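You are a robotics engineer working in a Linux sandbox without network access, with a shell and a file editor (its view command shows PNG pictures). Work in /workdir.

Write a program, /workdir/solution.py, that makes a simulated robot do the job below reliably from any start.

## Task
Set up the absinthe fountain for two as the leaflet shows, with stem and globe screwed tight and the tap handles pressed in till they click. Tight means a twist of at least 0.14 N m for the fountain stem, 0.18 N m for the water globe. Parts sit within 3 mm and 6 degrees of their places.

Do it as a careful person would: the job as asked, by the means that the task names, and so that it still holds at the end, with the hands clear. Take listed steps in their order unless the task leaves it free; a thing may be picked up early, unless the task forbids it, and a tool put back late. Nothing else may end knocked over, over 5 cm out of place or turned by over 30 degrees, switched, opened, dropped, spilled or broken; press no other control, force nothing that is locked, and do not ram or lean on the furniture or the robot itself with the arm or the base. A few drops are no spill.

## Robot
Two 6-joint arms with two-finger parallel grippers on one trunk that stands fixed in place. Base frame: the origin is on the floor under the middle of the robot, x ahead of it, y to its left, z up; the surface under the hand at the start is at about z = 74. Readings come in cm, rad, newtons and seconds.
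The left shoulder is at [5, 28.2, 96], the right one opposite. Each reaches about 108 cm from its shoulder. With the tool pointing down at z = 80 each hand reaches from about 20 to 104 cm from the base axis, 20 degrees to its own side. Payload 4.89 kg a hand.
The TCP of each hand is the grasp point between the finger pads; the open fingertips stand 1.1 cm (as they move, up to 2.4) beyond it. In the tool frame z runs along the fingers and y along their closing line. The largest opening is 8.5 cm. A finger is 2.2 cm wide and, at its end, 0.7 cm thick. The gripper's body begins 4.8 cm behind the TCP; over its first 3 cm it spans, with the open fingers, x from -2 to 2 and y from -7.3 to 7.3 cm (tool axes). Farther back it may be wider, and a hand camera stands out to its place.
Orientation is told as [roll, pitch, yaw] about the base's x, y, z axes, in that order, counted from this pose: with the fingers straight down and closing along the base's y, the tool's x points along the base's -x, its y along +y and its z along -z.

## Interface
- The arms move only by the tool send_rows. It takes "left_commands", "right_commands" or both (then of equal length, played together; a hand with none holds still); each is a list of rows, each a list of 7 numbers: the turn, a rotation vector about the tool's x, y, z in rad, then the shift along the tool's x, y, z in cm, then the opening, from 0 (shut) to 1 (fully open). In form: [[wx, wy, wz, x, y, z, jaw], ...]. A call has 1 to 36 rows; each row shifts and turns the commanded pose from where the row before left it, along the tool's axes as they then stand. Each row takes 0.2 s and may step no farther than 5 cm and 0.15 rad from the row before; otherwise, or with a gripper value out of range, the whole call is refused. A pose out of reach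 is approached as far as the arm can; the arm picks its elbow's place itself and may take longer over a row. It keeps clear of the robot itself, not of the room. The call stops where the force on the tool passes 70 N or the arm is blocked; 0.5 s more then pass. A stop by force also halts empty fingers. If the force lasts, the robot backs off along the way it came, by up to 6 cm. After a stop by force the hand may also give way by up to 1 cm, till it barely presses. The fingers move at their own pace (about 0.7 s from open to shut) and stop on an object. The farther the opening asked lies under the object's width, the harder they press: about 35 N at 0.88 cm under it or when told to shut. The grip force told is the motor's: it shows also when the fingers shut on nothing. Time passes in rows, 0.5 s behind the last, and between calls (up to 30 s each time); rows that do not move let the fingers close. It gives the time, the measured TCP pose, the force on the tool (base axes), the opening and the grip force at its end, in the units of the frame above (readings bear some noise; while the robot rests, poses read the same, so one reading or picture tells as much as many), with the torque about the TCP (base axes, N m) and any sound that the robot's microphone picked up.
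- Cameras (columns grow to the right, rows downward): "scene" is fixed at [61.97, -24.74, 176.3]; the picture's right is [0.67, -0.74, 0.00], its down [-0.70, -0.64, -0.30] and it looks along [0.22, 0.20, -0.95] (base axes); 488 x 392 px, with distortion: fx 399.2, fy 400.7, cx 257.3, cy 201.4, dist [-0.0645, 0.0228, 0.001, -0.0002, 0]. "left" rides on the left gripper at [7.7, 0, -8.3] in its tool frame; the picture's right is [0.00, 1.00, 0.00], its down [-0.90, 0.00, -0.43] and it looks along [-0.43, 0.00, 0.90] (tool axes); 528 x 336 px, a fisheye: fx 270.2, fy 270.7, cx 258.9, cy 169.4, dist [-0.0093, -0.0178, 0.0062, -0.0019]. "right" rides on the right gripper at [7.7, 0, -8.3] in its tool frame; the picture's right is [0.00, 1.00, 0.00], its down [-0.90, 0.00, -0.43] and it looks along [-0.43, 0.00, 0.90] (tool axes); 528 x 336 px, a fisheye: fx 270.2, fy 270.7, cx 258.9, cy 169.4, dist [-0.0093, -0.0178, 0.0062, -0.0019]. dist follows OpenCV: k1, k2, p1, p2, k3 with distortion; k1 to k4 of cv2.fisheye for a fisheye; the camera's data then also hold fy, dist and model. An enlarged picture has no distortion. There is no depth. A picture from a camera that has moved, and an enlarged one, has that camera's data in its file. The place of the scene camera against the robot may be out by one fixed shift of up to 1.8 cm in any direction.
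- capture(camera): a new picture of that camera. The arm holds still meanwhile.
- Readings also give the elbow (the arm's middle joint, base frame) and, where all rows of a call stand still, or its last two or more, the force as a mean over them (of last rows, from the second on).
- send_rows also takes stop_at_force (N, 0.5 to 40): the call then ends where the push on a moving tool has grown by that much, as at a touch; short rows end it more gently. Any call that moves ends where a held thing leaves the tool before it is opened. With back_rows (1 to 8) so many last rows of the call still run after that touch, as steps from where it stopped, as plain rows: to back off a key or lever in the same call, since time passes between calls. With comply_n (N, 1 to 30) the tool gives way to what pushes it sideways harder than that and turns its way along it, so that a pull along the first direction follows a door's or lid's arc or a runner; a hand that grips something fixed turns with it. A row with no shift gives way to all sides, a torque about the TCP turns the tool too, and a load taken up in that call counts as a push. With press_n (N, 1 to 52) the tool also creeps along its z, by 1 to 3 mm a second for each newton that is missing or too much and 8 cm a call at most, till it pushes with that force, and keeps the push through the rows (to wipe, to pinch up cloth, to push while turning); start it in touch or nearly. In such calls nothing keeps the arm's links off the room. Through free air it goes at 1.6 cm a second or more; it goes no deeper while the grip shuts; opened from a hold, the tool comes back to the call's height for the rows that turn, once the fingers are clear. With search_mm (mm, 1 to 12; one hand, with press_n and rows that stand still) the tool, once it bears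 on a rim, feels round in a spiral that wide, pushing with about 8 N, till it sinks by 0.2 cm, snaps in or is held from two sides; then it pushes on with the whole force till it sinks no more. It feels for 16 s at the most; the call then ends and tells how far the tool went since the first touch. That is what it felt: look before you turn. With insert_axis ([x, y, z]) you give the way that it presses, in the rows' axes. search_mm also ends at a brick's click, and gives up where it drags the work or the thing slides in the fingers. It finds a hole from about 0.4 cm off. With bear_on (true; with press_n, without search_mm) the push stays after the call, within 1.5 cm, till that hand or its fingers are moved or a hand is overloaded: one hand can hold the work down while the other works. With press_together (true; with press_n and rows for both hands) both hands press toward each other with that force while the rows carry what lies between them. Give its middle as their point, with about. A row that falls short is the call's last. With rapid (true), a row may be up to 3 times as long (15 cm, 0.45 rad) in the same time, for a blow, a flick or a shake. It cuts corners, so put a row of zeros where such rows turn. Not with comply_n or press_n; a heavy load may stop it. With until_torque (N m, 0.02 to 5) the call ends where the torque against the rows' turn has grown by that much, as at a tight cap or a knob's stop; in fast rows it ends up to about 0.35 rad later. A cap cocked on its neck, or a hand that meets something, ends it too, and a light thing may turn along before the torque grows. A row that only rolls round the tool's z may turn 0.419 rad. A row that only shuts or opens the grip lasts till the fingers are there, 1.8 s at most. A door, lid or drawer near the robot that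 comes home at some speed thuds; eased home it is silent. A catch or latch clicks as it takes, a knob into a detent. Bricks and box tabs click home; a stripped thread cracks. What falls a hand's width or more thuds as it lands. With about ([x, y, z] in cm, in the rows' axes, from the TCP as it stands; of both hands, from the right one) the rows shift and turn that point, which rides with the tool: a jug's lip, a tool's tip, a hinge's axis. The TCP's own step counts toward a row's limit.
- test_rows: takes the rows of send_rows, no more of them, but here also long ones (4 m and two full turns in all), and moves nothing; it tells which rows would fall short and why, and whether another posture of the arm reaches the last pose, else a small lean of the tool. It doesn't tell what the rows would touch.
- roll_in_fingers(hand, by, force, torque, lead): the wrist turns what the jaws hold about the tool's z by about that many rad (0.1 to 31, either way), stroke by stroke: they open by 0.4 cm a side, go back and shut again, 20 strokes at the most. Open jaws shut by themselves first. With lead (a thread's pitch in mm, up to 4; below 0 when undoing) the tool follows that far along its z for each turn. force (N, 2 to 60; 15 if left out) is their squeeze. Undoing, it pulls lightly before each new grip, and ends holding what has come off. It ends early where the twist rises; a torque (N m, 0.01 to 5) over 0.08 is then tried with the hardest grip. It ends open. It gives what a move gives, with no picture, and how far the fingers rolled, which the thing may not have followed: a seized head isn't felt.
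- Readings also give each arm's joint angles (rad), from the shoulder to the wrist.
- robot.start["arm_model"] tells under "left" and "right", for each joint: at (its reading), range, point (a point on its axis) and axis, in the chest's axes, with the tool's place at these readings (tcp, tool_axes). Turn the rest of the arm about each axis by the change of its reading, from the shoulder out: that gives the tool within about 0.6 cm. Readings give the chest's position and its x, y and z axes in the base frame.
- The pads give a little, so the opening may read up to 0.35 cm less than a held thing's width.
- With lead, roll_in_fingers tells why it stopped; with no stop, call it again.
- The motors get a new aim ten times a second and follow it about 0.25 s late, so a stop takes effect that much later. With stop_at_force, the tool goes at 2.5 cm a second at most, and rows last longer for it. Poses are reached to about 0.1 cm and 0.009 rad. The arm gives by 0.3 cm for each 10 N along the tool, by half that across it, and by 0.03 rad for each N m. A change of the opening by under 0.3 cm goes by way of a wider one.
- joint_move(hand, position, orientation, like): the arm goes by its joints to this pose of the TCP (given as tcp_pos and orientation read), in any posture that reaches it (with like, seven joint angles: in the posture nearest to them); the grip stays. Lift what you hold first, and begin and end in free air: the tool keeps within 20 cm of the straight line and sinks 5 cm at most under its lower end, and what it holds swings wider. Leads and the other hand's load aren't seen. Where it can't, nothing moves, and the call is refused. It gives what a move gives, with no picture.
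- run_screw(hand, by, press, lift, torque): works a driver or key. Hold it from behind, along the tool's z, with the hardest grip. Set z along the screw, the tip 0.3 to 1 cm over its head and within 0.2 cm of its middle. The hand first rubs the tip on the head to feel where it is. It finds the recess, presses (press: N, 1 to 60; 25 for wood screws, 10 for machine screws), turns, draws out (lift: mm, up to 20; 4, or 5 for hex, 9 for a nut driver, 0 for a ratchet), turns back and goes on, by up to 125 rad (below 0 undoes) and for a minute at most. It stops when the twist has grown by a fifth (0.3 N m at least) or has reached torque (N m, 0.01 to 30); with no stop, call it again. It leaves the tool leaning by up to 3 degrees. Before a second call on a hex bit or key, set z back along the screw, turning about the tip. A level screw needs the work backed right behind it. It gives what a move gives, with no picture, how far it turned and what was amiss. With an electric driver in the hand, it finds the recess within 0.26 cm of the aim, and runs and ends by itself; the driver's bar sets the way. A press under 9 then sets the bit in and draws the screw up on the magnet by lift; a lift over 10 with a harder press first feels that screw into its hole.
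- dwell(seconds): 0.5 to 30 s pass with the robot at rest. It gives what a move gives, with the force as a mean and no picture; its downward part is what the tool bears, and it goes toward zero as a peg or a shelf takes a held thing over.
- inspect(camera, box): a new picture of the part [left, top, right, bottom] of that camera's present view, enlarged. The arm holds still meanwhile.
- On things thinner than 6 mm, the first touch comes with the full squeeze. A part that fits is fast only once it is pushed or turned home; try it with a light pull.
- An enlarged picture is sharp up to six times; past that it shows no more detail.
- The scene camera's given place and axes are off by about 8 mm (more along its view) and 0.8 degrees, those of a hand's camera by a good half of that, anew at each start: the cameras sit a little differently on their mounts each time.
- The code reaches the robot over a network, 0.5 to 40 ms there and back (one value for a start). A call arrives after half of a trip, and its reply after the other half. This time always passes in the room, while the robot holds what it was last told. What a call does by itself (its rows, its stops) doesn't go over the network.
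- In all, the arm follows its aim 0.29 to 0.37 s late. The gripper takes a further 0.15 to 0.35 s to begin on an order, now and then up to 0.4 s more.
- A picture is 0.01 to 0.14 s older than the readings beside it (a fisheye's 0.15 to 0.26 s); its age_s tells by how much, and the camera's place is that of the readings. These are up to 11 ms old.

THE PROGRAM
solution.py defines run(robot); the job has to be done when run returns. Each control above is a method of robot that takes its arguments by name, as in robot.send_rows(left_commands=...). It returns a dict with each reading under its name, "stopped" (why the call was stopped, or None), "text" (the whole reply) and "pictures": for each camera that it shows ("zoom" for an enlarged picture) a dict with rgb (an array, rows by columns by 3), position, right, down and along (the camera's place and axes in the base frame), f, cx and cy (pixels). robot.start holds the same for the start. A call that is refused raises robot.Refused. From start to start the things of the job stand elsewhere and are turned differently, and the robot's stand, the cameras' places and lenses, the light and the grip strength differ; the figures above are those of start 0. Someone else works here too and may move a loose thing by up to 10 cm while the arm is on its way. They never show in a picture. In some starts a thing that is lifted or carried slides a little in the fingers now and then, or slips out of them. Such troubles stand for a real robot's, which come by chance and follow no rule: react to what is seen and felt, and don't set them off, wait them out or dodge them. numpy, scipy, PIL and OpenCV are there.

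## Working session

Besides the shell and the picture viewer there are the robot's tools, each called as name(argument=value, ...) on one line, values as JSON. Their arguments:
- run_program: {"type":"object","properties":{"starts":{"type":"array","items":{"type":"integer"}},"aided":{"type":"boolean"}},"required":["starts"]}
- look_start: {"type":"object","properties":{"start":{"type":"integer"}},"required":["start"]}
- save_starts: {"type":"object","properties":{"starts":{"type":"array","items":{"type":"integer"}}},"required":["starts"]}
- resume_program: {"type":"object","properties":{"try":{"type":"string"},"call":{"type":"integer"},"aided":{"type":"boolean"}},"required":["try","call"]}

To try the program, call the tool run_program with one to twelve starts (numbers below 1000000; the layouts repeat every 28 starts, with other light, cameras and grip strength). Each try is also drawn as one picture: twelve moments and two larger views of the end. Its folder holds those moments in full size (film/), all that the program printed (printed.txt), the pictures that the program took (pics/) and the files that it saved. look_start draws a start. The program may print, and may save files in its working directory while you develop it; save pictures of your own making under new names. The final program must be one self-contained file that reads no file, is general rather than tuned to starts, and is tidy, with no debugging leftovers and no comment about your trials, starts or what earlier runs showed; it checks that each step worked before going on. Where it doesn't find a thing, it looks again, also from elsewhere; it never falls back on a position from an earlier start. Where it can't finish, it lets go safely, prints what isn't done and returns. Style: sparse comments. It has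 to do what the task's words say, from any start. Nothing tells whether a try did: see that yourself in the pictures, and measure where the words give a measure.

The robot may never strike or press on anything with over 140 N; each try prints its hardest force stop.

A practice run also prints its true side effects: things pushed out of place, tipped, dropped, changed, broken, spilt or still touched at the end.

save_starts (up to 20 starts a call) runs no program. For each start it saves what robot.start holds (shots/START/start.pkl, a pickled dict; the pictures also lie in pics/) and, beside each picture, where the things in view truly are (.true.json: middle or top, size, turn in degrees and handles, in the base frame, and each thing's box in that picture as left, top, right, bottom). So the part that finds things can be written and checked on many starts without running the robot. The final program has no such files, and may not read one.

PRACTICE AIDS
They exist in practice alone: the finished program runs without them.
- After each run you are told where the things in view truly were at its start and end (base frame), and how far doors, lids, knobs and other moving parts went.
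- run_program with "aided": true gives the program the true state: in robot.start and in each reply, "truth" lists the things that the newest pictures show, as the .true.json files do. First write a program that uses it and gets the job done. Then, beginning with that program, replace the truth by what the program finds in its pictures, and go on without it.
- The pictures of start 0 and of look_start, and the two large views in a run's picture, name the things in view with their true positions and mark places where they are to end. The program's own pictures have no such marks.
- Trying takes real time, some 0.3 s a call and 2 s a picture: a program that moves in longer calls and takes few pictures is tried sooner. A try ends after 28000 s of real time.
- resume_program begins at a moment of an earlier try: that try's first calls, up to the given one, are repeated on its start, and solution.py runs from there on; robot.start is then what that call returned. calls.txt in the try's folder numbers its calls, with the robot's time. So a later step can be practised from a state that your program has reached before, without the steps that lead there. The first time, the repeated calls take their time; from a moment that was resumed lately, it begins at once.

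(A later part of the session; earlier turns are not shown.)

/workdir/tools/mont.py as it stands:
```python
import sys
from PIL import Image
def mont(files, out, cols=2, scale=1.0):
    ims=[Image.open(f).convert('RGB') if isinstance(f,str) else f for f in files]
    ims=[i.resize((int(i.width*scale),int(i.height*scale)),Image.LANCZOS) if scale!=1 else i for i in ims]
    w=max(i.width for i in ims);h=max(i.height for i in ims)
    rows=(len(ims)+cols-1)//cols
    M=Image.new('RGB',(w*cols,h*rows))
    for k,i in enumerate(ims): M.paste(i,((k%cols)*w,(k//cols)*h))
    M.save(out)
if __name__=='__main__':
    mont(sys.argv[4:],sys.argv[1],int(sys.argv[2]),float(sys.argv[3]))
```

```bash
cd /workdir; cat src/j_hands.py
```

```text
# ---------------------------------------------------------------- taking, placing and fastening

IN_FINGERS = vec(0.4, 0.06, 0.4, 0.025, 0.12, 0.025)
IN_PLACE = vec(0.3, 0.3, 0.06, 0.004, 0.004, 0.02)
GIVE = 0.02
LEAD = 0.125 / (2 * math.pi)
# How far over its place a part may stop and yet have entered.
ENTERED = {"stem": 0.88, "bar": 0.35, "handle": 1.1, "globe": 0.8, "basket": 1.2, "lid": 0.3}
PECKS = [0 * UP] + [r * heading(a + 2 * r) for r in (0.1, 0.2, 0.3) for a in np.arange(5) * 0.8 * math.pi]


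def take(rig, plan):
    world, hand, thing = rig.world, plan.hand, plan.thing
    arm = rig.arms[hand]
    arm.opening, arm.plan = plan.hold.open, plan
    planned = plan.start @ inv(plan.grip)
    rig.travel(hand, shifted(planned, plan.way_in))
    if measure(world, [rig.zoom(hand, thing.skin())], thing, freedom_of(thing)) < FAINT:
        raise Lost(thing, "is no longer where it was seen")
    plan.start = aligned(thing.T, plan.start, thing.shape)
    grasp = plan.start @ inv(plan.grip)
    if norm(grasp[:3, 3] - planned[:3, 3]) > 1:
        raise Trouble(f"the {thing.kind} has been shifted")
    if rig.line(hand, shifted(grasp, 0.05 * plan.way_in), 0.5, stop_at_force=4):
        rig.line(hand, shifted(grasp, plan.way_in))
        raise Trouble(f"the fingers met something on their way to the {thing.kind}")
    rig.settle(hand, apply(plan.grip, plan.hold.point), apply(plan.start, plan.hold.point), 0.09)
    if plan.hold.flush:
        lower(rig, hand, 0.6, 1.5)
    close_on(rig, plan)


def close_on(rig, plan):
    arm, thing, hold = rig.arms[plan.hand], plan.thing, plan.hold
    rig.jaws(plan.hand, hold.shut)
    if not hold.least < arm.width < hold.width + 0.35:
        let_go(rig, plan)
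        raise Lost(thing, "was not between the fingers as planned")
    grip = inv(arm.T) @ aligned(thing.T, arm.T @ plan.grip, thing.shape)
    arm.load, arm.grip = thing, shifted(grip, vec(0, -apply(grip, hold.point)[1], 0))
    arm.swing = 0.4 if lift_of(thing) > LIFT else 0.0


def release(rig, plan):
    arm = rig.arms[plan.hand]
    arm.load = None
    if arm.opening != plan.hold.open:
        rig.jaws(plan.hand, plan.hold.open)
        arm.aim = arm.T


def let_go(rig, plan):
    world, hand = rig.world, plan.hand
    arm = rig.arms[hand]
    release(rig, plan)
    way = ways_out(world, hand, arm.T[None], arm.opening, world.touching(plan.thing))[0][0]
    if rig.shift(hand, way, 0.5, stop_at_force=2.5):
        rig.jaws(hand, min(arm.opening + 1, FULL_OPENING))
        rig.shift(hand, way + 2 * UP, 0.5, stop_at_force=5)


def lift(rig, plan):
    if rig.shift(plan.hand, lift_of(plan.thing) * UP, 0.4, stop_at_force=12):
        raise Trouble(f"the {plan.thing.kind} does not come away")


def watch(rig, hand, target, skip):
    """Takes a hand to where its camera sees a point from the side of the other hand's camera."""
    eye = (rig.arms[other(hand)].T @ MOUNT)[None, :3, 3]
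    return any(vantage(rig, rig.world.but(arms_apart=apart), hand, target, (24, 32, 42, 54, 68), 0.35, eye, skip)
               for apart in (7, 3))


def close_ups(rig, thing, support):
    near = [] if support is None else support.skin()
    near = [p for p in near if norm(p - thing.middle()) < thing.shape.radius + 7]
    return [rig.zoom(hand, np.vstack([thing.skin(), *near])) for hand in HANDS]


def measure_support(world, views, support):
    before = support.T
    share = measure(world, views, support, IN_PLACE, widest=0.2)
    if support.kind == "base":
        carry_along(world, before)
    if share < FAINT:
        raise Lost(support, "is no longer at its place")


def measure_load(rig, hand, support):
    """Finds how the held thing sits in the fingers, and where the thing under it stands."""
    arm = rig.arms[hand]
    thing, views = arm.load, close_ups(rig, arm.load, support)
    frame = arm.T @ pose(arm.pinch())
    step = 0.4 / max(norm(thing.middle() - frame[:3, 3]), 1)
    share = measure(rig.world, views, thing, IN_FINGERS, frame, swings=np.arange(step, 0.25 + arm.swing, step))
    if share > FAINT:
        arm.grip, arm.swing = inv(arm.T) @ thing.T, 0.0
    elif support is not None:
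        raise Trouble(f"the {thing.kind} does not show as it should in the fingers")
    if support is not None:
        measure_support(rig.world, views, support)


def carry(rig, hand, goal, height, support=None):
    """Takes the load to a height over a goal and looks at it there; again, if it has pivoted on the way."""
    arm = rig.arms[hand]
    for _ in range(3):
        grip = arm.grip
        rig.travel(hand, shifted(goal @ inv(grip), height * UP))
        watch(rig, other(hand), goal[:3, 3] + height * UP, [support])
        measure_load(rig, hand, support)
        if angle_between(grip, arm.grip) < 0.14:
            break
        go_home(rig, [other(hand)])
        goal = best_turn(rig.world.but(margin=0.15), arm, goal, height)


def hold_over(rig, hand, goal, height):
    arm = rig.arms[hand]
    thing = arm.load
    T = shifted(aligned(goal, thing.T, thing.shape), height * UP)
    if rig.line(hand, shifted(T @ inv(arm.grip), arm.aim[:3, 3] - arm.T[:3, 3]), 0.5, stop_at_force=5):
        raise Trouble(f"the {thing.kind} met something over its place")
    point = 0 * UP if thing.kind in ENTRY else thing.shape.middle
    rig.settle(hand, apply(arm.grip, point), apply(T, point), 0.05)


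def offset(thing, goal):
    return thing.middle() - apply(goal, thing.shape.middle)


def lower(rig, hand, depth, force):
    count, aim = max(1, math.ceil(depth / 0.09)), rig.arms[hand].aim
    way = [shifted(aim, -UP * depth * k / count) for k in range(1, count + 1)]
    return rig.follow({hand: way}, stop_at_force=force)


def give(arm, push=None):
    """The shift that relieves the hand of sideways force and, if asked, leaves it pushing down with that force."""
    excess, z = arm.force * [1, 1, 0] if push is None else arm.force - push * UP, arm.T[:3, 2]
    return GIVE * (0.6 * excess + (excess @ z) * z)


def bed(rig, hand, goal):
    """Lowers the held part till it bears on something or hangs where it is let go; returns its height over goal."""
    arm = rig.arms[hand]
    thing, left = arm.load, np.inf
    floor = RELEASE.get(thing.kind, -0.3)
    for _ in range(6):
        stopped = lower(rig, hand, offset(thing, goal)[2] - floor, 3)
        before, left = left, offset(thing, goal)[2]
        if not stopped or before - left < 0.08 or left < max(floor, 0) + 0.12:
            break
        rig.follow({hand: [shifted(arm.aim, give(arm) + 0.05 * UP)]})
    return left


def insert(rig, hand, place):
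    """Feels round for the stud or the hole."""
    kind, entry = place.kind, ENTRY[place.kind]
    for n, peck in enumerate(PECKS):
        if n % 5 == 1:
            measure_load(rig, hand, place.on.thing)
        hold_over(rig, hand, shifted(place.goal(), peck), entry + 0.35)
        left = bed(rig, hand, place.goal())
        if left < ENTERED[kind]:
            return
        rig.shift(hand, (entry + 0.45 - min(left, entry + 0.2)) * UP, 0.3)
    raise Trouble(f"the {kind} does not go down onto its place")


def lay(rig, hand, place):
    """Lowers the part, and does so again with an allowance where the hand strays on its way down."""
    thing, allowance = rig.arms[hand].load, 0 * UP
    for n in range(4):
        hold_over(rig, hand, shifted(place.goal(), allowance), 0.35)
        if bed(rig, hand, place.goal()) > 0.35:
            raise Trouble(f"the {thing.kind} does not go down onto its place")
        stray = offset(thing, place.goal()) * [1, 1, 0]
        if norm(stray) < 0.08 + 0.03 * n:
            break
        allowance = allowance - 0.6 * stray


def put(rig, plan, place):
    hand, thing, entry = plan.hand, plan.thing, ENTRY.get(place.kind, 0)
    goal = aligned(place.goal(), plan.goal, thing.shape)
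    carry(rig, hand, goal, entry + HOVER + RELEASE.get(thing.kind, 0), place.on.thing)
    hold_over(rig, hand, place.goal(), entry + 0.6)
    measure_load(rig, hand, place.on.thing)
    (insert if entry else lay)(rig, hand, place)


def set_down(rig, plan, goal):
    hand, thing = plan.hand, plan.thing
    if norm(offset(thing, goal)[:2]) > 0.5 or angle_between(aligned(goal, thing.T, thing.shape), thing.T) > 0.1:
        go_home(rig, [other(hand)])
        carry(rig, hand, goal, LIFT)
        hold_over(rig, hand, goal, 1.4)
    lower(rig, hand, offset(thing, goal)[2] + 0.4, 2.5)
    let_go(rig, plan)


def put_aside(rig, plan):
    """Stands the held thing on a free spot or puts it back; failing both, lowers it where it is."""
    arm, thing = rig.arms[plan.hand], plan.thing
    goals = [pose(spot, rot_z(yaw_of(plan.start))) for spot in free_spots(rig.world, thing, 3)]
    goals.insert(len(goals) if thing.kind in TWIST or tilt_of(plan.start) > 0.3 else 0, plan.start)
    go_home(rig, [other(plan.hand)])
    for goal in goals:
        try:
            return set_down(rig, plan, goal if goal is plan.start else best_turn(rig.world, arm, goal, LIFT))
        except Trouble:
            if arm.load is None:
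                raise
    lower(rig, plan.hand, thing.skin()[:, 2].min() - TABLE_Z + 0.5, 2.5)
    let_go(rig, plan)


def tighten(rig, plan, axis, arc, twists):
    """Turns on by small steps, bearing down so that the base stays, and notes the twists that it meets."""
    arm, first = rig.arms[plan.hand], len(twists)
    for _ in range(round(arc / 0.035)):
        rig.follow({plan.hand: [turned(shifted(arm.aim, give(arm, 9)), -0.035 * UP, axis)]}, still=0)
        twists.append(arm.torque[2] + np.cross(arm.T[:3, 3] - axis, arm.force)[2] / 100)
        if is_tight(plan.thing, twists) or (len(twists) > first + 3 and max(twists[-4:]) < 0.07):
            break


def is_tight(thing, twists):
    least, wanted = TWIST[thing.kind]
    return max(twists) > wanted or sum(twist > 1.25 * least for twist in twists) > 12


def screw(rig, plan, goal, least_arc):
    """Turns the part clockwise, stroke by stroke, following its thread down. Returns whether it got tight:
    with less room than least_arc it is only started on its thread."""
    hand, thing = plan.hand, plan.thing
    arm = rig.arms[hand]
    first, pinch, sink = arm.T, arm.pinch(), max(offset(thing, goal)[2], 0)
    arc, skew, twists = free_arc(rig.world, arm, apply(first, pinch)), 0 * UP, [0.0]
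    for _ in range(math.ceil(50 / arc) if arc else 0):
        start, seated = shifted(arm.aim, give(arm)), twists[-1] > 0.12
        axis, drop = apply(start, pinch), min(LEAD * arc, sink) * UP
        if not seated:
            way = [shifted(turned(start, -s * arc * UP, axis), s * (skew - drop)) for s in eased(arc, 0.085, 0.02)]
            seated = rig.follow({hand: way}, until_torque=0.11)
        if seated:
            tighten(rig, plan, apply(arm.T, pinch), arc - yaw_of(first @ inv(arm.T)), twists)
        else:
            skew = skew + give(arm)
        if is_tight(thing, twists) or arc < least_arc:
            return is_tight(thing, twists)
        release(rig, plan)
        turn = yaw_of(first @ inv(arm.T))
        first, sink = shifted(first, -min(LEAD * turn, sink) * UP), max(sink - LEAD * turn, 0)
        axis = apply(first, pinch)
        rig.follow({hand: [turned(first, (s - 1) * turn * UP, axis) for s in eased(turn, 0.14, 0.05)]})
        rig.settle(hand, pinch, axis, 0.12, 2)
        close_on(rig, plan)
    return False


def press(rig, plan):
    """Pushes the handle down till it clicks; a fresh grip frees one that is held askew."""
    arm = rig.arms[plan.hand]
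    for n in range(3):
        if n and not rig.latched:
            close_on(rig, plan)
        for push in (6, 8, 10, 10 + 6 * n, 10 + 6 * n):
            if not rig.latched:
                rig.follow({plan.hand: [shifted(arm.aim, give(arm, push))]}, still=3)
        release(rig, plan)
```

```bash
cd /workdir; cat src/k_job.py; cat tools/ex5.py
```

```text
# ---------------------------------------------------------------- the job

FASTENED = ("stem", "handle", "globe")
LAID_ON = ("basket", "lid", "spoon", "sugar")
# The globe drags the bar clockwise as it gets tight, so the bar is set ahead by this much.
BAR_LEAD = rad(0.7)


class Place:
    """Where the leaflet puts a part: the place that it rests on, and its pose on that.
    leniency: from 0 to 3, how much of the tolerance may be used up."""

    def __init__(self, kind, on, x, y, z, yaw=0.0):
        self.kind, self.on, self.local = kind, on, pose((x, y, z), rot_z(yaw))
        self.thing, self.fast, self.done, self.leniency = None, False, False, 0

    def empty(self):
        if self.thing is not None:
            self.thing.placed = False
        self.thing, self.fast, self.done = None, False, False

    def drawn(self):
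        return self.thing.T if self.on is None else self.on.drawn() @ self.local

    def goal(self):
        drawn, support = self.drawn(), self.on.thing
        carried = aligned(support.T, self.on.drawn(), support.shape) @ self.local
        if self.kind == "handle":
            return carried
        return shifted(drawn, (carried[:3, 3] - drawn[:3, 3]) * (1 if self.kind in ENTRY else vec(0.5, 0.5, 1)))

    def miss(self):
        """How far the part is from its place: the shift of its middle, and the turn."""
        shape, goal = self.thing.shape, self.goal()
        T = aligned(self.thing.T, goal, shape)
        return apply(T, shape.middle) - apply(goal, shape.middle), rotvec(T[:3, :3] @ goal[:3, :3].T)

    def entered(self):
        shift = self.miss()[0]
        return self.kind in (*FASTENED, "bar") and norm(shift[:2]) < 0.6 and shift[2] < ENTERED[self.kind]

    def met(self):
        shift, turn = self.miss()
        if self.kind in ENTRY:
            near = norm(shift * vec(0.4, 0.4, 0.8)) < 0.2 + 0.03 * self.leniency
        else:
            near = norm(shift * vec(1, 1, 0.6)) < 0.16 + 0.04 * self.leniency
        tilt = 4 + 0.5 * self.leniency
        yaw = {"bar": 1.6 + 1.2 * self.leniency, "handle": 5.5}.get(self.kind, tilt)
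        return near and abs(turn[2]) < rad(yaw) and norm(turn[:2]) < rad(tilt)


def leaflet_places(base):
    root = Place("base", None, 0, 0, 0)
    root.thing = base
    ends = sorted((1, -1), key=lambda end: -apply(base.T, (end, 0, 0))[0])
    stem = Place("stem", root, 0, 0, HUB_Z)
    bar = Place("bar", stem, 0, 0, STEM_Z, BAR_LEAD)
    handles = [Place("handle", bar, end * SOCKET_X, 0, BAR_Z - PIN) for end in ends]
    globe = Place("globe", bar, 0, 0, BAR_Z)
    basket = Place("basket", globe, 0, 0, GLOBE_Z - BASKET_DEPTH)
    lid = Place("lid", basket, 0, 0, BASKET_Z - LID_PLUG)
    glasses = [Place("glass", root, end * COASTER_X, 0, COASTER_Z) for end in ends]
    spoons = [Place("spoon", glass, 0, -SPOON_OFFSET, GLASS_Z, -math.pi / 2) for glass in glasses]
    sugars = [Place("sugar", spoon, -SPOON_OFFSET, 0, SPOON_Z) for spoon in spoons]
    return [stem, bar, *handles, globe, basket, lid, *glasses, *spoons, *sugars]


def loose_parts(world, place):
    parts = [t for t in world.all(place.kind) if not t.placed]
    return sorted(parts, key=lambda t: norm(t.middle() - place.drawn()[:3, 3]))


def first_plan(world, things, goal, whim=0.0, margins=MARGINS):
    """A plan for one of the things; with less room to spare where there is no other."""
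    return any_of(plan_move(world.but(margin=margin), thing, goal, whim) for margin in margins for thing in things)


def trapped_parts(world, places):
    """The loose parts that the growing fountain will shut in, each with the world as it will then be."""
    ahead, trapped = world.copy(), {}
    for n, place in enumerate(p for p in places if p.thing is None):
        plan = first_plan(ahead, loose_parts(ahead, place), place.drawn(), margins=MARGINS[:1]) if n else None
        thing = loose_parts(ahead, place)[0] if plan is None else plan.thing
        if n and plan is None:
            trapped[world.things[ahead.things.index(thing)]] = ahead.copy()
        thing.T, thing.placed = place.drawn(), True
    return trapped


class Job:
    def __init__(self, robot):
        self.world = World()
        self.rig = Rig(robot, self.world)
        self.places, self.trapped, self.reviews = [], None, 0

    def undone(self):
        return [place for place in self.places if not place.done]

    def loose(self):
        return [t for t in self.world.things if t.kind in RESTS and t.kind not in FURNITURE and not t.placed]

    def stack_on(self, place):
        """The places whose parts lie loose on this one, from the bottom up."""
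        above = [p for p in self.places if p.on is place and p.thing is not None and p.kind in LAID_ON]
        return above and above + self.stack_on(above[0])

    def free_hands(self):
        """A part that is on its place stays there; any other is put aside."""
        for arm in self.world.arms.values():
            if arm.load is not None:
                (let_go if arm.load.placed else put_aside)(self.rig, arm.plan)
        go_home(self.rig)

    def doubt(self, thing):
        """A part on the fountain is to be looked at again; a loose one is searched for, as is what lay on it."""
        places = [place for place in self.places if place.thing is thing]
        for place in places:
            place.done = False
        if not thing.placed and thing.kind != "base":
            stack = [above for place in places for above in self.stack_on(place)]
            for gone in [thing] + [above.thing for above in stack]:
                self.world.things.remove(gone)
                self.world.missing.append((gone.kind, gone.middle()))
            for place in places + stack:
                place.empty()

    def check(self, place):
        """Measures a part on its place against what it rests on; returns whether it shows there."""
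        world, thing, support = self.world, place.thing, place.on.thing
        views = close_ups(self.rig, thing, support)
        measure_support(world, views, support)
        if thing.kind in TWIST:
            thing.T = shifted(place.goal(), np.clip(offset(thing, place.goal())[2], 0, 0.6) * UP)
        freedom = vec(0.3, 0.3, 0.3, 0.03, 0.03, 0.15) if thing.kind in ENTRY else vec(0.3, 0.3, 0.05, 0.01, 0.01, 0.15)
        share = measure(world, views, thing, freedom, widest=0.25)
        place.done = share > FAINT and place.met() and (place.fast or thing.kind not in FASTENED)
        if place.done and thing.kind in ENTRY:
            thing.T = turned(place.goal(), place.miss()[1] * UP * (thing.shape.turns > 0), place.goal()[:3, 3])
            for above in self.places:
                if above.on is place and above.done:
                    above.thing.T = above.goal()
        return share > FAINT

    def look_again(self, place):
        rig, thing, skip = self.rig, place.thing, [place.thing, place.on.thing]
        hands = sorted(HANDS, key=lambda hand: norm(arm_foot(hand) - thing.middle()))
        for (first, second), dip in ((hands, 0.6), (hands[::-1], 0.3)):
            vantage(rig, self.world, first, thing.middle(), (26, 34, 44), dip, skip=skip)
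            watch(rig, second, thing.middle(), skip)
            shows = self.check(place)
            go_home(rig)
            if shows:
                return
        place.done = thing.placed = place.fast
        if not place.fast:
            raise Lost(thing, "is no longer at its place")

    def review(self):
        """With the hands clear, sees from afar whether the parts are still right; if not, they get a closer look."""
        self.free_hands()
        self.reviews += 1
        for place in self.places:
            poses = [thing.T for thing in self.world.things]
            with contextlib.suppress(Lost):
                place.done, place.leniency = False, 3
                self.check(place)
            for thing, T in zip(self.world.things, poses):
                thing.T = T

    def fasten(self, plan, place, least_arc):
        rig, thing = self.rig, plan.thing
        place.thing, thing.placed = thing, True
        if thing.kind in TWIST:
            rig.reach(other(plan.hand), home(other(plan.hand)), self.world)
            place.fast = screw(rig, plan, place.goal(), least_arc)
        elif thing.kind == "handle":
            press(rig, plan)
            place.fast = rig.latched
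        let_go(rig, plan)
        if thing.kind not in TWIST:
            thing.T = aligned(place.goal(), thing.T, thing.shape)
            self.check(place)
        if thing.kind in (*LAID_ON, "globe"):
            place.on.leniency = 3
        if thing.kind == "globe" or (thing.kind in ("handle", "spoon", "sugar") and not place.on.met()):
            place.on.done = False

    def mend(self, place, whim):
        """Grips a part that sits on its place once more, turns it right and fastens it."""
        rig, thing = self.rig, place.thing
        plan = any_of(plan_again(self.world.but(margin=margin), thing, whim) for margin in MARGINS)
        if plan is None:
            raise Trouble(f"no hand can get at the {thing.kind}")
        rig.latched, place.fast = place.fast, False
        take(rig, plan)
        if thing.shape.turns:
            turn = -place.miss()[1] * UP
            rig.line(plan.hand, turned(rig.arms[plan.hand].aim, turn, thing.middle()), 0.3, until_torque=0.12)
            watch(rig, other(plan.hand), thing.middle(), [place.on.thing])
        self.fasten(plan, place, 0.0)

    def install(self, place, whim):
        rig, things = self.rig, [place.thing] if place.thing else loose_parts(self.world, place)
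        rough = (plan_rough(self.world.but(margin=margin), thing, whim) for margin in MARGINS for thing in things)
        plan = first_plan(self.world, things, place.goal(), whim) or any_of(rough)
        if plan is None:
            raise Lost(things[0], "cannot be taken to its place as it was seen")
        take(rig, plan)
        thing = plan.thing
        place.empty()
        rig.latched = False
        lift(rig, plan)
        if not plan.final:
            set_down(rig, plan, plan.goal)
            go_home(rig)
            if plan.hold.rough:
                self.doubt(thing)
            return
        try:
            put(rig, plan, place)
        except Lost as lost:
            if lost.thing is thing and norm(offset(thing, place.goal())[:2]) < 1:
                place.thing, thing.placed, thing.T = thing, True, aligned(place.goal(), thing.T, thing.shape)
                place.fast = rig.latched
            raise
        self.fasten(plan, place, rad(80))

    def move_aside(self, thing, later, whim):
        """Stands a part on a spot where a hand will get at it in the later world; returns whether it could."""
        for margin in MARGINS:
            world = self.world.but(margin=margin)
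            plan = plan_aside(world, thing, Stances(world, thing, thing.T, lift_of(thing)), 0, whim, later)
            if plan is not None:
                take(self.rig, plan)
                for place in self.places:
                    if place.thing is thing:
                        place.empty()
                lift(self.rig, plan)
                set_down(self.rig, plan, plan.goal)
                return True
        return False

    def rescue(self, whim):
        """Moves a part out from behind the fountain while a hand still gets there; returns whether it did."""
        if self.trapped is None:
            self.trapped = trapped_parts(self.world, self.places)
        for thing, later in list(self.trapped.items()):
            if not thing.placed and self.move_aside(thing, later, whim):
                del self.trapped[thing]
                return True
        return False

    def correct(self, place, whim):
        """Puts right a part that is on its place, but not as it should be."""
        stack = self.stack_on(place)
        if place.entered():
            self.mend(place, whim)
        elif not stack:
            self.install(place, whim)
        elif not self.move_aside(stack[-1].thing, self.world, whim):
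            raise Trouble(f"the {stack[-1].kind} cannot be taken off")

    def take_stock(self):
        rig, world = self.rig, self.world
        wide = [rig.capture(hand) for hand in HANDS]
        check_base(rig, wide)
        for thing in self.loose():
            if is_gone(thing, wide):
                self.doubt(thing)
        while world.missing:
            found = search(rig, *world.missing[-1])
            world.missing.pop()
            for thing in self.loose():
                if overlap(found, [thing]) > 0.4:
                    self.doubt(thing)
            world.things.append(found)
            self.trapped = None

    def advance(self, whim):
        """Does what comes next, going by the state that things are in."""
        self.free_hands()
        self.take_stock()
        place = self.undone()[0]
        if place.thing is not None:
            self.look_again(place)
            if not place.done:
                place.leniency = min(place.leniency + 1, 3)
                self.correct(place, whim)
        elif not self.rescue(whim):
            self.install(place, whim)
        if not self.undone() and not self.reviews:
            self.review()


def run(robot):
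    job, goes, troubles = Job(robot), collections.Counter(), collections.Counter()
    faults = Trouble, robot.Refused, ValueError, IndexError, cv2.error
    try:
        survey(job.rig)
    except faults as fault:
        print(f"Nothing is done: {fault}")
        return
    job.places = leaflet_places(job.world.one("base"))
    while job.undone() and goes[job.undone()[0]] < 14:
        place = job.undone()[0]
        goes[place] += 1
        try:
            job.advance(0.4 * troubles[place])
        except faults as fault:
            print(f"At the {place.kind}: {fault}")
            troubles[place] += 1
            if isinstance(fault, Missing):
                break
            if isinstance(fault, Lost):
                job.doubt(fault.thing)
    try:
        job.free_hands()
    except faults as fault:
        print(f"The hands are not clear: {fault}")
    left = ", ".join(place.kind for place in job.undone())
    print(f"Not done: {left}" if left else "The fountain is set up.")


import pickle, time, json, traceback, os
def f2(a,n=2): return np.round(np.array(a,float),n).tolist()
TAG=['']; NPIC=[0]; VERB=[1]
KIND={'fountain base':'base','fountain stem':'stem','tap crossbar':'bar','tap handle':'handle','water globe':'globe','ice basket':'basket','fountain lid':'lid','absinthe glass':'glass','slotted spoon':'spoon','sugar cube':'sugar','peg board':'board','drying block':'drying block','spoon rest':'spoon rest','leaflet':'leaflet'}
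DBG=open('dbg.txt','w',buffering=1); SPY=[]
def dbg(*a): print(f'[{SPY[0].n} {SPY[0].t:.0f}s]',*a,file=DBG)
T00=time.time()
class Spy:
    def __init__(s,robot): s.robot=robot; s.start=robot.start; s.truth=robot.start.get('truth',[]); s.n=0; s.t=0; s.Refused=robot.Refused; SPY[:]=[s]
    def __getattr__(s,name):
        f=getattr(s.robot,name)
        def call(**kw):
            r=f(**kw); s.n+=1; s.t=r.get('time',s.t)
            if 'truth' in r and name in('capture','inspect'): s.truth=r['truth']
            if name not in('capture','inspect'):
                hands=[h for h in HANDS if h+'_commands' in kw] or [kw.get('hand','left')]; h=hands[0]
                opts={k:(f2(v) if isinstance(v,list) else v) for k,v in kw.items() if 'commands' not in k}
                extra=[l for l in r['text'].split('\n') if l and not l.startswith(('left','right','time','chest','truth','- ','Truth'))]
                dbg('  .',h[0],len(kw.get(h+'_commands',[])),opts or '',f2(r[h+'_tcp_pos']),'F',f2(r.get(h+'_mean force',r[h+'_ft_force']),1),'T',f2(r[h+'_ft_torque']),'w',r[h+'_gripper_width'],r[h+'_gripper_force'],r['stopped'] or '',' '.join(extra)[:260])
            return r
        return call
_view=Rig.view
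def _logview(rig,camera,picture):
    v=_view(rig,camera,picture)
    if picture is not rig.robot.start['pictures'][camera]:
        pic={k:x for k,x in picture.items()}
        with open('log.pk','ab') as f:
            pickle.dump(dict(tag=TAG[0],cam=camera,pic=pic,tool=v.tool,opening=v.opening,others=v.others,truth=rig.robot.truth,T=v.T,call=rig.robot.n,
                table=rig.world.table,things=[(t.kind,t.T) for t in rig.world.things]),f)
        v.index=NPIC[0]; NPIC[0]+=1
    return v
Rig.view=_logview
def terr(t):
    c=[u for u in SPY[0].truth if KIND.get(u['name'])==t.kind]
    if not c: return ''
    u=min(c,key=lambda u:norm(u['centre']-t.middle()))
    dy=math.degrees(wrap(yaw_of(t.T)-rad(u['yaw']),2*math.pi/t.shape.turns)) if t.shape.turns else 0
    return f"err {f2(t.middle()-u['centre'])} yaw {dy:.0f} tilt {math.degrees(tilt_of(t.T)):.1f}/{u['tilt']}"
_fit=fit
def fit(world,views,thing,freedom,widest,frame=None):
    T=thing.T; m=thing.middle(); s=_fit(world,views,thing,freedom,widest,frame)
    if len(views)<4: dbg('fit',thing.kind,[v.index for v in views],f'share {s:.2f} moved',f2(thing.middle()-m),f'{math.degrees(norm(rotvec((inv(T)@thing.T)[:3,:3]))):.1f}deg',terr(thing))
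    return s
def traced(name,owner=None):
    f=globals()[name] if owner is None else getattr(owner,name)
    def g(*a,**k):
        P=[x for x in a if isinstance(x,Plan)]
        if P and name=='take':
            p=P[0]; G=inv(p.grip); dbg('PLAN',p.thing.kind,p.hand,f'pitch {math.degrees(math.acos(-G[2,2])):.0f}','flip' if G[2,0]>1e-3 else '','hold',f'rough{p.hold.width:.1f}' if p.hold.rough else (HOLDS[p.thing.kind]+FALLEN_HOLDS.get(p.thing.kind,[])).index(p.hold),p.final,'at',f2(p.thing.middle(),1),f'wall {time.time()-T00:.0f} cpu {time.process_time():.0f}')
        else: dbg('>',name)
        TAG[0]=name
        r=f(*a,**k)
        if name in('bed','watch','screw','free_arc'): dbg('<',name,r if isinstance(r,bool) else f2(r,3))
        if name=='tighten': dbg('< twists',f2(a[4]))
        if name=='doubt': dbg('< DOUBT',a[1].kind,f2(a[1].middle(),1),terr(a[1]))
        if name=='check': dbg('< CHECK',a[1].kind,'seen',r,'done',a[1].done,'miss',f2(a[1].miss()[0]),f2(np.degrees(a[1].miss()[1]),1))
        if name=='survey':
            for t in a[0].world.things: dbg('   found',t.kind,f2(t.middle(),1),terr(t))
            dbg('   missing',a[0].world.missing)
        return r
    if owner is None: globals()[name]=g
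    else: setattr(owner,name,g)
for _n in ('take','put','set_down','screw','press','watch','let_go','survey','bed','tighten','free_arc','put_aside','best_turn','search','check_base','measure_load'): traced(_n)
for _n in ('check','look_again','mend','review','doubt'): traced(_n,Job)
_advance=Job.advance; BAD=collections.Counter(); LIMIT=[5,2600]
def advance(job,whim):
    place=job.undone()[0]
    if job.rig.robot.t>LIMIT[1]:
        dbg('TIME CAP'); print('time cap; undone',[p.kind for p in job.undone()]); job.places=[p for p in job.places if p.done]; return
    if BAD[place]>=LIMIT[0]:
        gone=[place]
        for p in job.places:
            if p.on in gone and not p.done and not (p.on.thing is not None and p.on.thing.placed): gone.append(p)
        print('dropped',[p.kind for p in gone]); dbg('DROPPED',[p.kind for p in gone])
        for p in gone:
            if p.thing is not None and p.thing.placed: p.done=True
            else: job.places.remove(p)
        job.world.missing.clear()
        return
    try: _advance(job,whim)
    except (Trouble,job.rig.robot.Refused) as e:
        BAD[place]+=1; dbg('TROUBLE',place.kind,e)
        if isinstance(e,Missing): BAD[place]=99; raise Trouble(str(e))
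        raise
    except Exception as e:
        BAD[place]+=1; dbg('BUG',traceback.format_exc()); raise Trouble(f'BUG {e!r}')
Job.advance=advance
_run=run
def run(robot): _run(Spy(robot))
_search=search
def search(rig,kind,last):
    t=_search(rig,kind,last); dbg('< FOUND',kind,f2(t.middle(),1),terr(t)); return t
```

```bash
cd /workdir; cat /tmp/show.sh; cat /tmp/g3.py; grep -v '  \. ' runs/016_start16/dbg.txt | awk -F'[][ ]' '$2>=535 && $2<=720' | cut -c1-200 | grep -v 'fit ' | head -80; cat runs/016_start16/printed.txt
```

```text
#!/bin/bash
# show.sh RUN_startN from to [f]
D=/workdir/runs/$1/dbg.txt
(if [ -z "$4" ]; then grep -v "\] fit " $D; else cat $D; fi) | awk -v a=$2 -v b=$3 '{n=substr($1,2)+0; if(n>=a&&n<=b) print}' | sed 's/stopped in row/S/; s/ (\(left\|right\) hand)://; s/the force on the tool changed by as much as was asked.*heard/.. heard/; s/the force on the tool changed.*//; s/the commanded pose.*heard/.. heard/; s/the commanded pose.*//; s/{.stop_at_force.: \([0-9.]*\)}/f\1/; s/{.until_torque.: \([0-9.]*\)}/t\1/; s/, / /g; s/  */ /g' | cut -c1-${W:-170}
import re,sys,itertools
run,a,b=sys.argv[1],int(sys.argv[2]),int(sys.argv[3])
L=[l for l in open(f'/workdir/runs/{run}/dbg.txt') if l[0]=='[' and a<=int(l[1:].split()[0])<=b]
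last=None
for k,g in itertools.groupby(L,key=lambda l:(l.split()[0],l.split()[2],l.split()[3] if ' fit ' in l else l)):
    g=list(g); l=g[0]
    if ' fit ' in l:
        sh=[float(re.search(r'share ([\d.]+)',x)[1]) for x in g]; sc=[s-(0.07 if i else 0)+(s>0.23) for i,s in enumerate(sh)]; l=g[sc.index(max(sc))]
        print(re.sub(r', ',' ',l.strip().replace(' fit','')).replace('share ','').replace('moved','mv'),f'({len(g)})')
    elif '  . ' in l: last=l
    elif '< bed' in l:
        m=re.search(r'(\[[-\d., ]+\]) F (\[.*?\])',last); print(l.split()[0],'bed',l.split()[-1],m[1].replace(',',''),m[2].replace(',',''))
    elif re.search('PLAN|TROUBLE|CHECK|DOUBT',l): print(l.strip()[:150])
[535 1142s] > bed
[536 1144s] < bed 0.094
[536 1144s] > let_go
[538 1149s] > check
[540 1149s] < CHECK glass seen True done True miss [-0.08, -0.03, 0.01] [0.0, 0.3, -0.0]
[544 1160s] > check_base
[546 1160s] PLAN glass right pitch 46  hold 0 True at [97.9, -33.9, 79.3] wall 1656 cpu 111
[552 1176s] TROUBLE glass the glass slipped out of the fingers
[552 1176s] > doubt
[552 1176s] < DOUBT glass [97.9, -33.8, 81.8] err [0.13, -0.12, 2.48] yaw 0 tilt 0.5/0
[556 1182s] > check_base
[558 1182s] > search
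[710 1689s] < FOUND glass [100.5, -38.0, 79.3] err [0.07, 0.06, 0.03] yaw 0 tilt 0.0/0
[710 1689s] PLAN glass right pitch 54 flip hold 0 True at [100.5, -38.0, 79.3] wall 2281 cpu 206
[716 1711s] > put
[717 1715s] > watch
[718 1720s] < watch True
[718 1720s] > measure_load
At the glass: the glass slipped out of the fingers
At the spoon: the spoon slipped out of the fingers
At the spoon: the spoon slipped out of the fingers
The fountain is set up.
```

```bash
cd /workdir; python /tmp/g3.py 016_start16 545 712 | cut -c1-140 | head -90; cat tools/dev.py
```

```text
[546 1160s] base [129 130] 0.62 mv [0.07 -0.04 -0.01] 0.0deg err [0.05 -0.01 -0.01] yaw -0 tilt 0.0/0 (1)
[546 1160s] PLAN glass right pitch 46  hold 0 True at [97.9, -33.9, 79.3] wall 1656 cpu 111
[548 1166s] glass [131] 0.51 mv [0.16 0.16 -0.0] 2.0deg err [0.25 -0.06 -0.01] yaw 0 tilt 0.0/0 (1)
[552 1176s] TROUBLE glass the glass slipped out of the fingers
[552 1176s] < DOUBT glass [97.9, -33.8, 81.8] err [0.13, -0.12, 2.48] yaw 0 tilt 0.5/0
[558 1182s] base [134 135] 0.64 mv [0.07 -0.01 -0.0] 0.0deg err [0.05 0.01 -0.0] yaw -0 tilt 0.0/0 (1)
[573 1226s] glass [140 141] 0.28 mv [0.0 -0.01 0.0] 1.3deg err [-2.38 4.37 -0.03] yaw 0 tilt 1.1/0 (44)
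[590 1287s] glass [146 147] 0.12 mv [-0.19 0.33 -0.06] 2.2deg err [-33.12 18.88 -2.45] yaw 0 tilt 80.6/0 (34)
[595 1303s] glass [148 149] 0.09 mv [-0.04 0.37 0.04] 0.2deg err [-33.76 18.83 -2.6] yaw 0 tilt 86.4/0 (24)
[600 1318s] glass [150 151] 0.07 mv [-0.14 0.06 0.02] 1.7deg err [-29.26 20.79 -2.54] yaw 0 tilt 89.9/0 (36)
[615 1370s] glass [156 157] 0.05 mv [-0.4 0.05 -0.0] 1.2deg err [34.09 -0.09 -4.49] yaw 0 tilt 87.5/0 (60)
[620 1387s] glass [158 159] 0.04 mv [-0.19 0.44 -0.0] 10.8deg err [32.71 4.39 -4.14] yaw 0 tilt 101.3/0 (12)
[635 1444s] glass [164 165] 0.01 mv [0.57 -0.46 -0.0] 0.3deg err [9.29 3.4 -1.65] yaw 0 tilt 17.0/0 (22)
[640 1461s] glass [166 167] 0.11 mv [-0.16 -0.14 -0.04] 0.6deg err [-0.35 -4.13 -2.64] yaw 0 tilt 90.8/0 (24)
[645 1476s] glass [168 169] 0.04 mv [-0.03 -0.27 -0.02] 1.9deg err [6.44 8.46 -3.21] yaw 0 tilt 89.4/0 (24)
[660 1526s] glass [174 175] 0.06 mv [0.19 -0.36 -0.0] 0.2deg err [33.56 1.46 -4.62] yaw 0 tilt 88.7/0 (24)
[665 1541s] glass [176 177] 0.04 mv [0.23 0.14 0.0] 1.9deg err [7.78 13.53 -3.09] yaw 0 tilt 86.1/0 (24)
[670 1555s] glass [178 179] 0.01 mv [0.84 0.41 0.0] 0.4deg err [25.15 41.74 -4.39] yaw 0 tilt 87.6/0 (24)
[685 1611s] glass [184 185] 0.11 mv [0.24 0.58 -0.01] 6.0deg err [-22.89 46.14 -4.76] yaw 0 tilt 90.0/0 (24)
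[690 1627s] glass [186 187] 0.15 mv [0.38 0.56 -0.17] 4.1deg err [-23.01 12.12 -4.53] yaw 0 tilt 90.5/0 (24)
[695 1643s] glass [188 189] 0.03 mv [-0.17 0.17 0.0] 1.6deg err [0.17 13.79 -3.2] yaw 0 tilt 85.6/0 (24)
[710 1689s] glass [194 195] 0.50 mv [0.01 0.05 0.01] 2.1deg err [0.07 0.06 0.03] yaw 0 tilt 0.0/0 (30)
[710 1689s] PLAN glass right pitch 54 flip hold 0 True at [100.5, -38.0, 79.3] wall 2281 cpu 206
[712 1701s] glass [196] 0.61 mv [-0.1 -0.1 0.0] 5.3deg err [-0.04 -0.04 0.03] yaw 0 tilt 0.0/0 (1)
import pickle,sys,glob,json
from PIL import Image,ImageDraw
sys.path.insert(0,'/workdir/tools')
from mont import mont
for _f in sorted(glob.glob('/workdir/src/*.py')): exec(compile(open(_f).read(),_f,'exec'))
np.set_printoptions(precision=3,suppress=True,linewidth=160)
def loadlog(run):
    L=pickle.load(open(f'/workdir/runs/{run}/log.pkl','rb'))
    return [View(e['pic'],e['cam'],e['tool']) for e in L]
def rectify(v,origin,ex,ey,xr,yr,res,grid=1.0):
    xs=np.arange(xr[0],xr[1],res); ys=np.arange(yr[1],yr[0],-res)
    P=np.array(origin)+xs[None,:,None]*np.array(ex)+ys[:,None,None]*np.array(ey)
    uv=v.project(P).astype(np.float32)
    im=Image.fromarray(cv2.remap(v.rgb,uv[...,0],uv[...,1],cv2.INTER_CUBIC))
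    d=ImageDraw.Draw(im,'RGBA')
    if grid:
        for x in np.arange(math.ceil(xr[0]/grid)*grid,xr[1],grid):
            px=(x-xr[0])/res; d.line([px,0,px,im.height],fill=(255,0,255,70)); d.text((px+2,2),f'{x:g}',fill=(255,0,0))
        for y in np.arange(math.ceil(yr[0]/grid)*grid,yr[1],grid):
            py=(yr[1]-y)/res; d.line([0,py,im.width,py],fill=(255,0,255,70)); d.text((2,py-10),f'{y:g}',fill=(255,0,0))
    return im
def side(v,foot,xr,yr,res,grid=0.5):
    d=np.array(foot)-v.T[:3,3]; d[2]=0; d=unit(d)
    return rectify(v,foot,np.cross(d,UP),UP,xr,yr,res,grid)
import time
KIND={'fountain base':'base','fountain stem':'stem','tap crossbar':'bar','tap handle':'handle','water globe':'globe','ice basket':'basket','fountain lid':'lid','absinthe glass':'glass','slotted spoon':'spoon','sugar cube':'sugar','peg board':'board','drying block':'drying block','spoon rest':'spoon rest','leaflet':'leaflet'}
def overlay(world,v,things=None,scale=1,flip=True,crop=None):
    im=Image.fromarray(v.rgb).resize((int(v.size[0]*scale),int(v.size[1]*scale)),Image.BICUBIC); d=ImageDraw.Draw(im)
    for t in (world.things if things is None else things):
        P,_=outline(world,v,t)
        for u in (v.project(apply(t.T,P))+0.5)*scale: d.rectangle([u[0]-.5,u[1]-.5,u[0]+.5,u[1]+.5],fill=(255,0,255))
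    if crop is not None:
        uv=(v.project(apply(crop.T,crop.shape.skin))+.5)*scale; c=(uv.min(0)+uv.max(0))/2; h=0.62*np.ptp(uv,axis=0).max()
        im=im.crop([*(c-h),*(c+h)]).resize((400,400),Image.BICUBIC)
    return im.rotate(180) if flip and v.T[2,1]>0 else im
def err(s,t):
    from truth import things
    c=[u for u in things(s) if KIND[u['name']]==t.kind]
    if not c: return None
    u=min(c,key=lambda u:norm(u['centre']-t.middle()))
    dy=math.degrees(wrap(yaw_of(t.T)-rad(u['yaw']),2*math.pi/t.shape.turns)) if t.shape.turns else 0
    return np.r_[t.middle()-u['centre'],dy]
def loadpk(run):
    V=[]
    with open(glob.glob(f'/workdir/runs/{run}/log.pk')[0],'rb') as f:
        while True:
            try: e=pickle.load(f)
            except EOFError: break
            v=View(e['pic'],e['cam'],e['tool']); v.opening,v.others,v.T,v.e=e['opening'],[np.r_[o[0],o[1]][None] if isinstance(o,tuple) else o for o in e['others']],e['T'],e; V.append(v)
    return V
def world_of(v):
    w=World(); w.table=v.e['table']; w.things=[Thing(k,T) for k,T in v.e['things']]; return w
def plain(v,tag=''):
    im=Image.fromarray(v.rgb); im=im.rotate(180) if v.T[2,1]>0 else im
    ImageDraw.Draw(im).text((3,3),str(tag),fill=(255,0,255)); return im
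def entry(run,call):
    with open(f'/workdir/runs/{run}/log.pk','rb') as f:
        while True:
            e=pickle.load(f)
            if e['call']>=call: return e
def world_at(run,call):
    e=entry(run,call); w=World(); w.table=e['table']; w.things=[Thing(k,T) for k,T in e['things']]
    for h,a in w.arms.items(): a.T=a.aim=home(h)
    return w
def why(w,hand,T,opening,near,skip=()):
    q=joints_for(hand,T); Tt,arm=arm_at(hand,q); b=gripper_balls(opening)
    P=np.vstack([apply(T,b[:,:3]),arm[0]]); r=np.r_[b[:,3]+np.where(np.arange(len(b))<PAD_BALLS,.05,.2),ARM_RADII+1]; out=[]
    for t in w.things:
        if t in skip: continue
        d=t.distance(P,r+3)-r
        if t in near: d=d*np.where(np.arange(len(d))<PAD_BALLS,20,2)
        out.append((round(float(d.min()),1),t.kind,int(d.argmin())))
    d=(P[:,2]-74-r)*np.where(np.arange(len(r))<PAD_BALLS,20,2); out.append((round(float(d.min()),1),'table',int(d.argmin())))
    out.append((round(float(w.slack(hand,q,opening,skip,near=near)[0]),1),'~all',-1))
    return min(out)
def explain(w,t,T=None,rise=LIFT):
    T=t.T if T is None else T; S=Stances(w,t,T,rise); old,t.T=t.T,T; near=w.touching(t); print(t.kind,t.middle().round(1),'axis',T[:3,2].round(2),'ok',np.isfinite(S.score).sum((1,2)))
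    for hand in HANDS:
        line=''
        for gi,(hold,G,_) in enumerate(S.grips):
            q=joints_for(hand,S.tools[gi]); ks=np.flatnonzero(joint_room(q)>0.12)
            if len(ks): r=max((why(w,hand,S.tools[gi,j],hold.open,near),j) for j in ks); line+=f" {math.degrees(math.acos(-G[2,2])):.0f}{'f' if G[2,0]>1e-3 else ''}:{r[0][1]}{r[0][2]}={r[0][0]}"
        print('  ',hand,line)
    t.T=old; return S
def pics(run,idx):
    out={}
    with open(f'/workdir/runs/{run}/log.pk','rb') as f:
        for i in range(max(idx)+1):
            e=pickle.load(f)
            if i in idx:
                v=View(e['pic'],e['cam'],e['tool']); v.opening,v.others,v.T,v.e=e['opening'],e['others'],e['T'],e; out[i]=v
    return [out[i] for i in idx]
def sheet(ims,cols,out):
    w,h=max(i.width for i in ims),max(i.height for i in ims); im=Image.new('RGB',(w*cols,h*math.ceil(len(ims)/cols)))
    for k,i in enumerate(ims): im.paste(i,((k%cols)*w,(k//cols)*h))
    im.save(f'/workdir/view/{out}.png')
```

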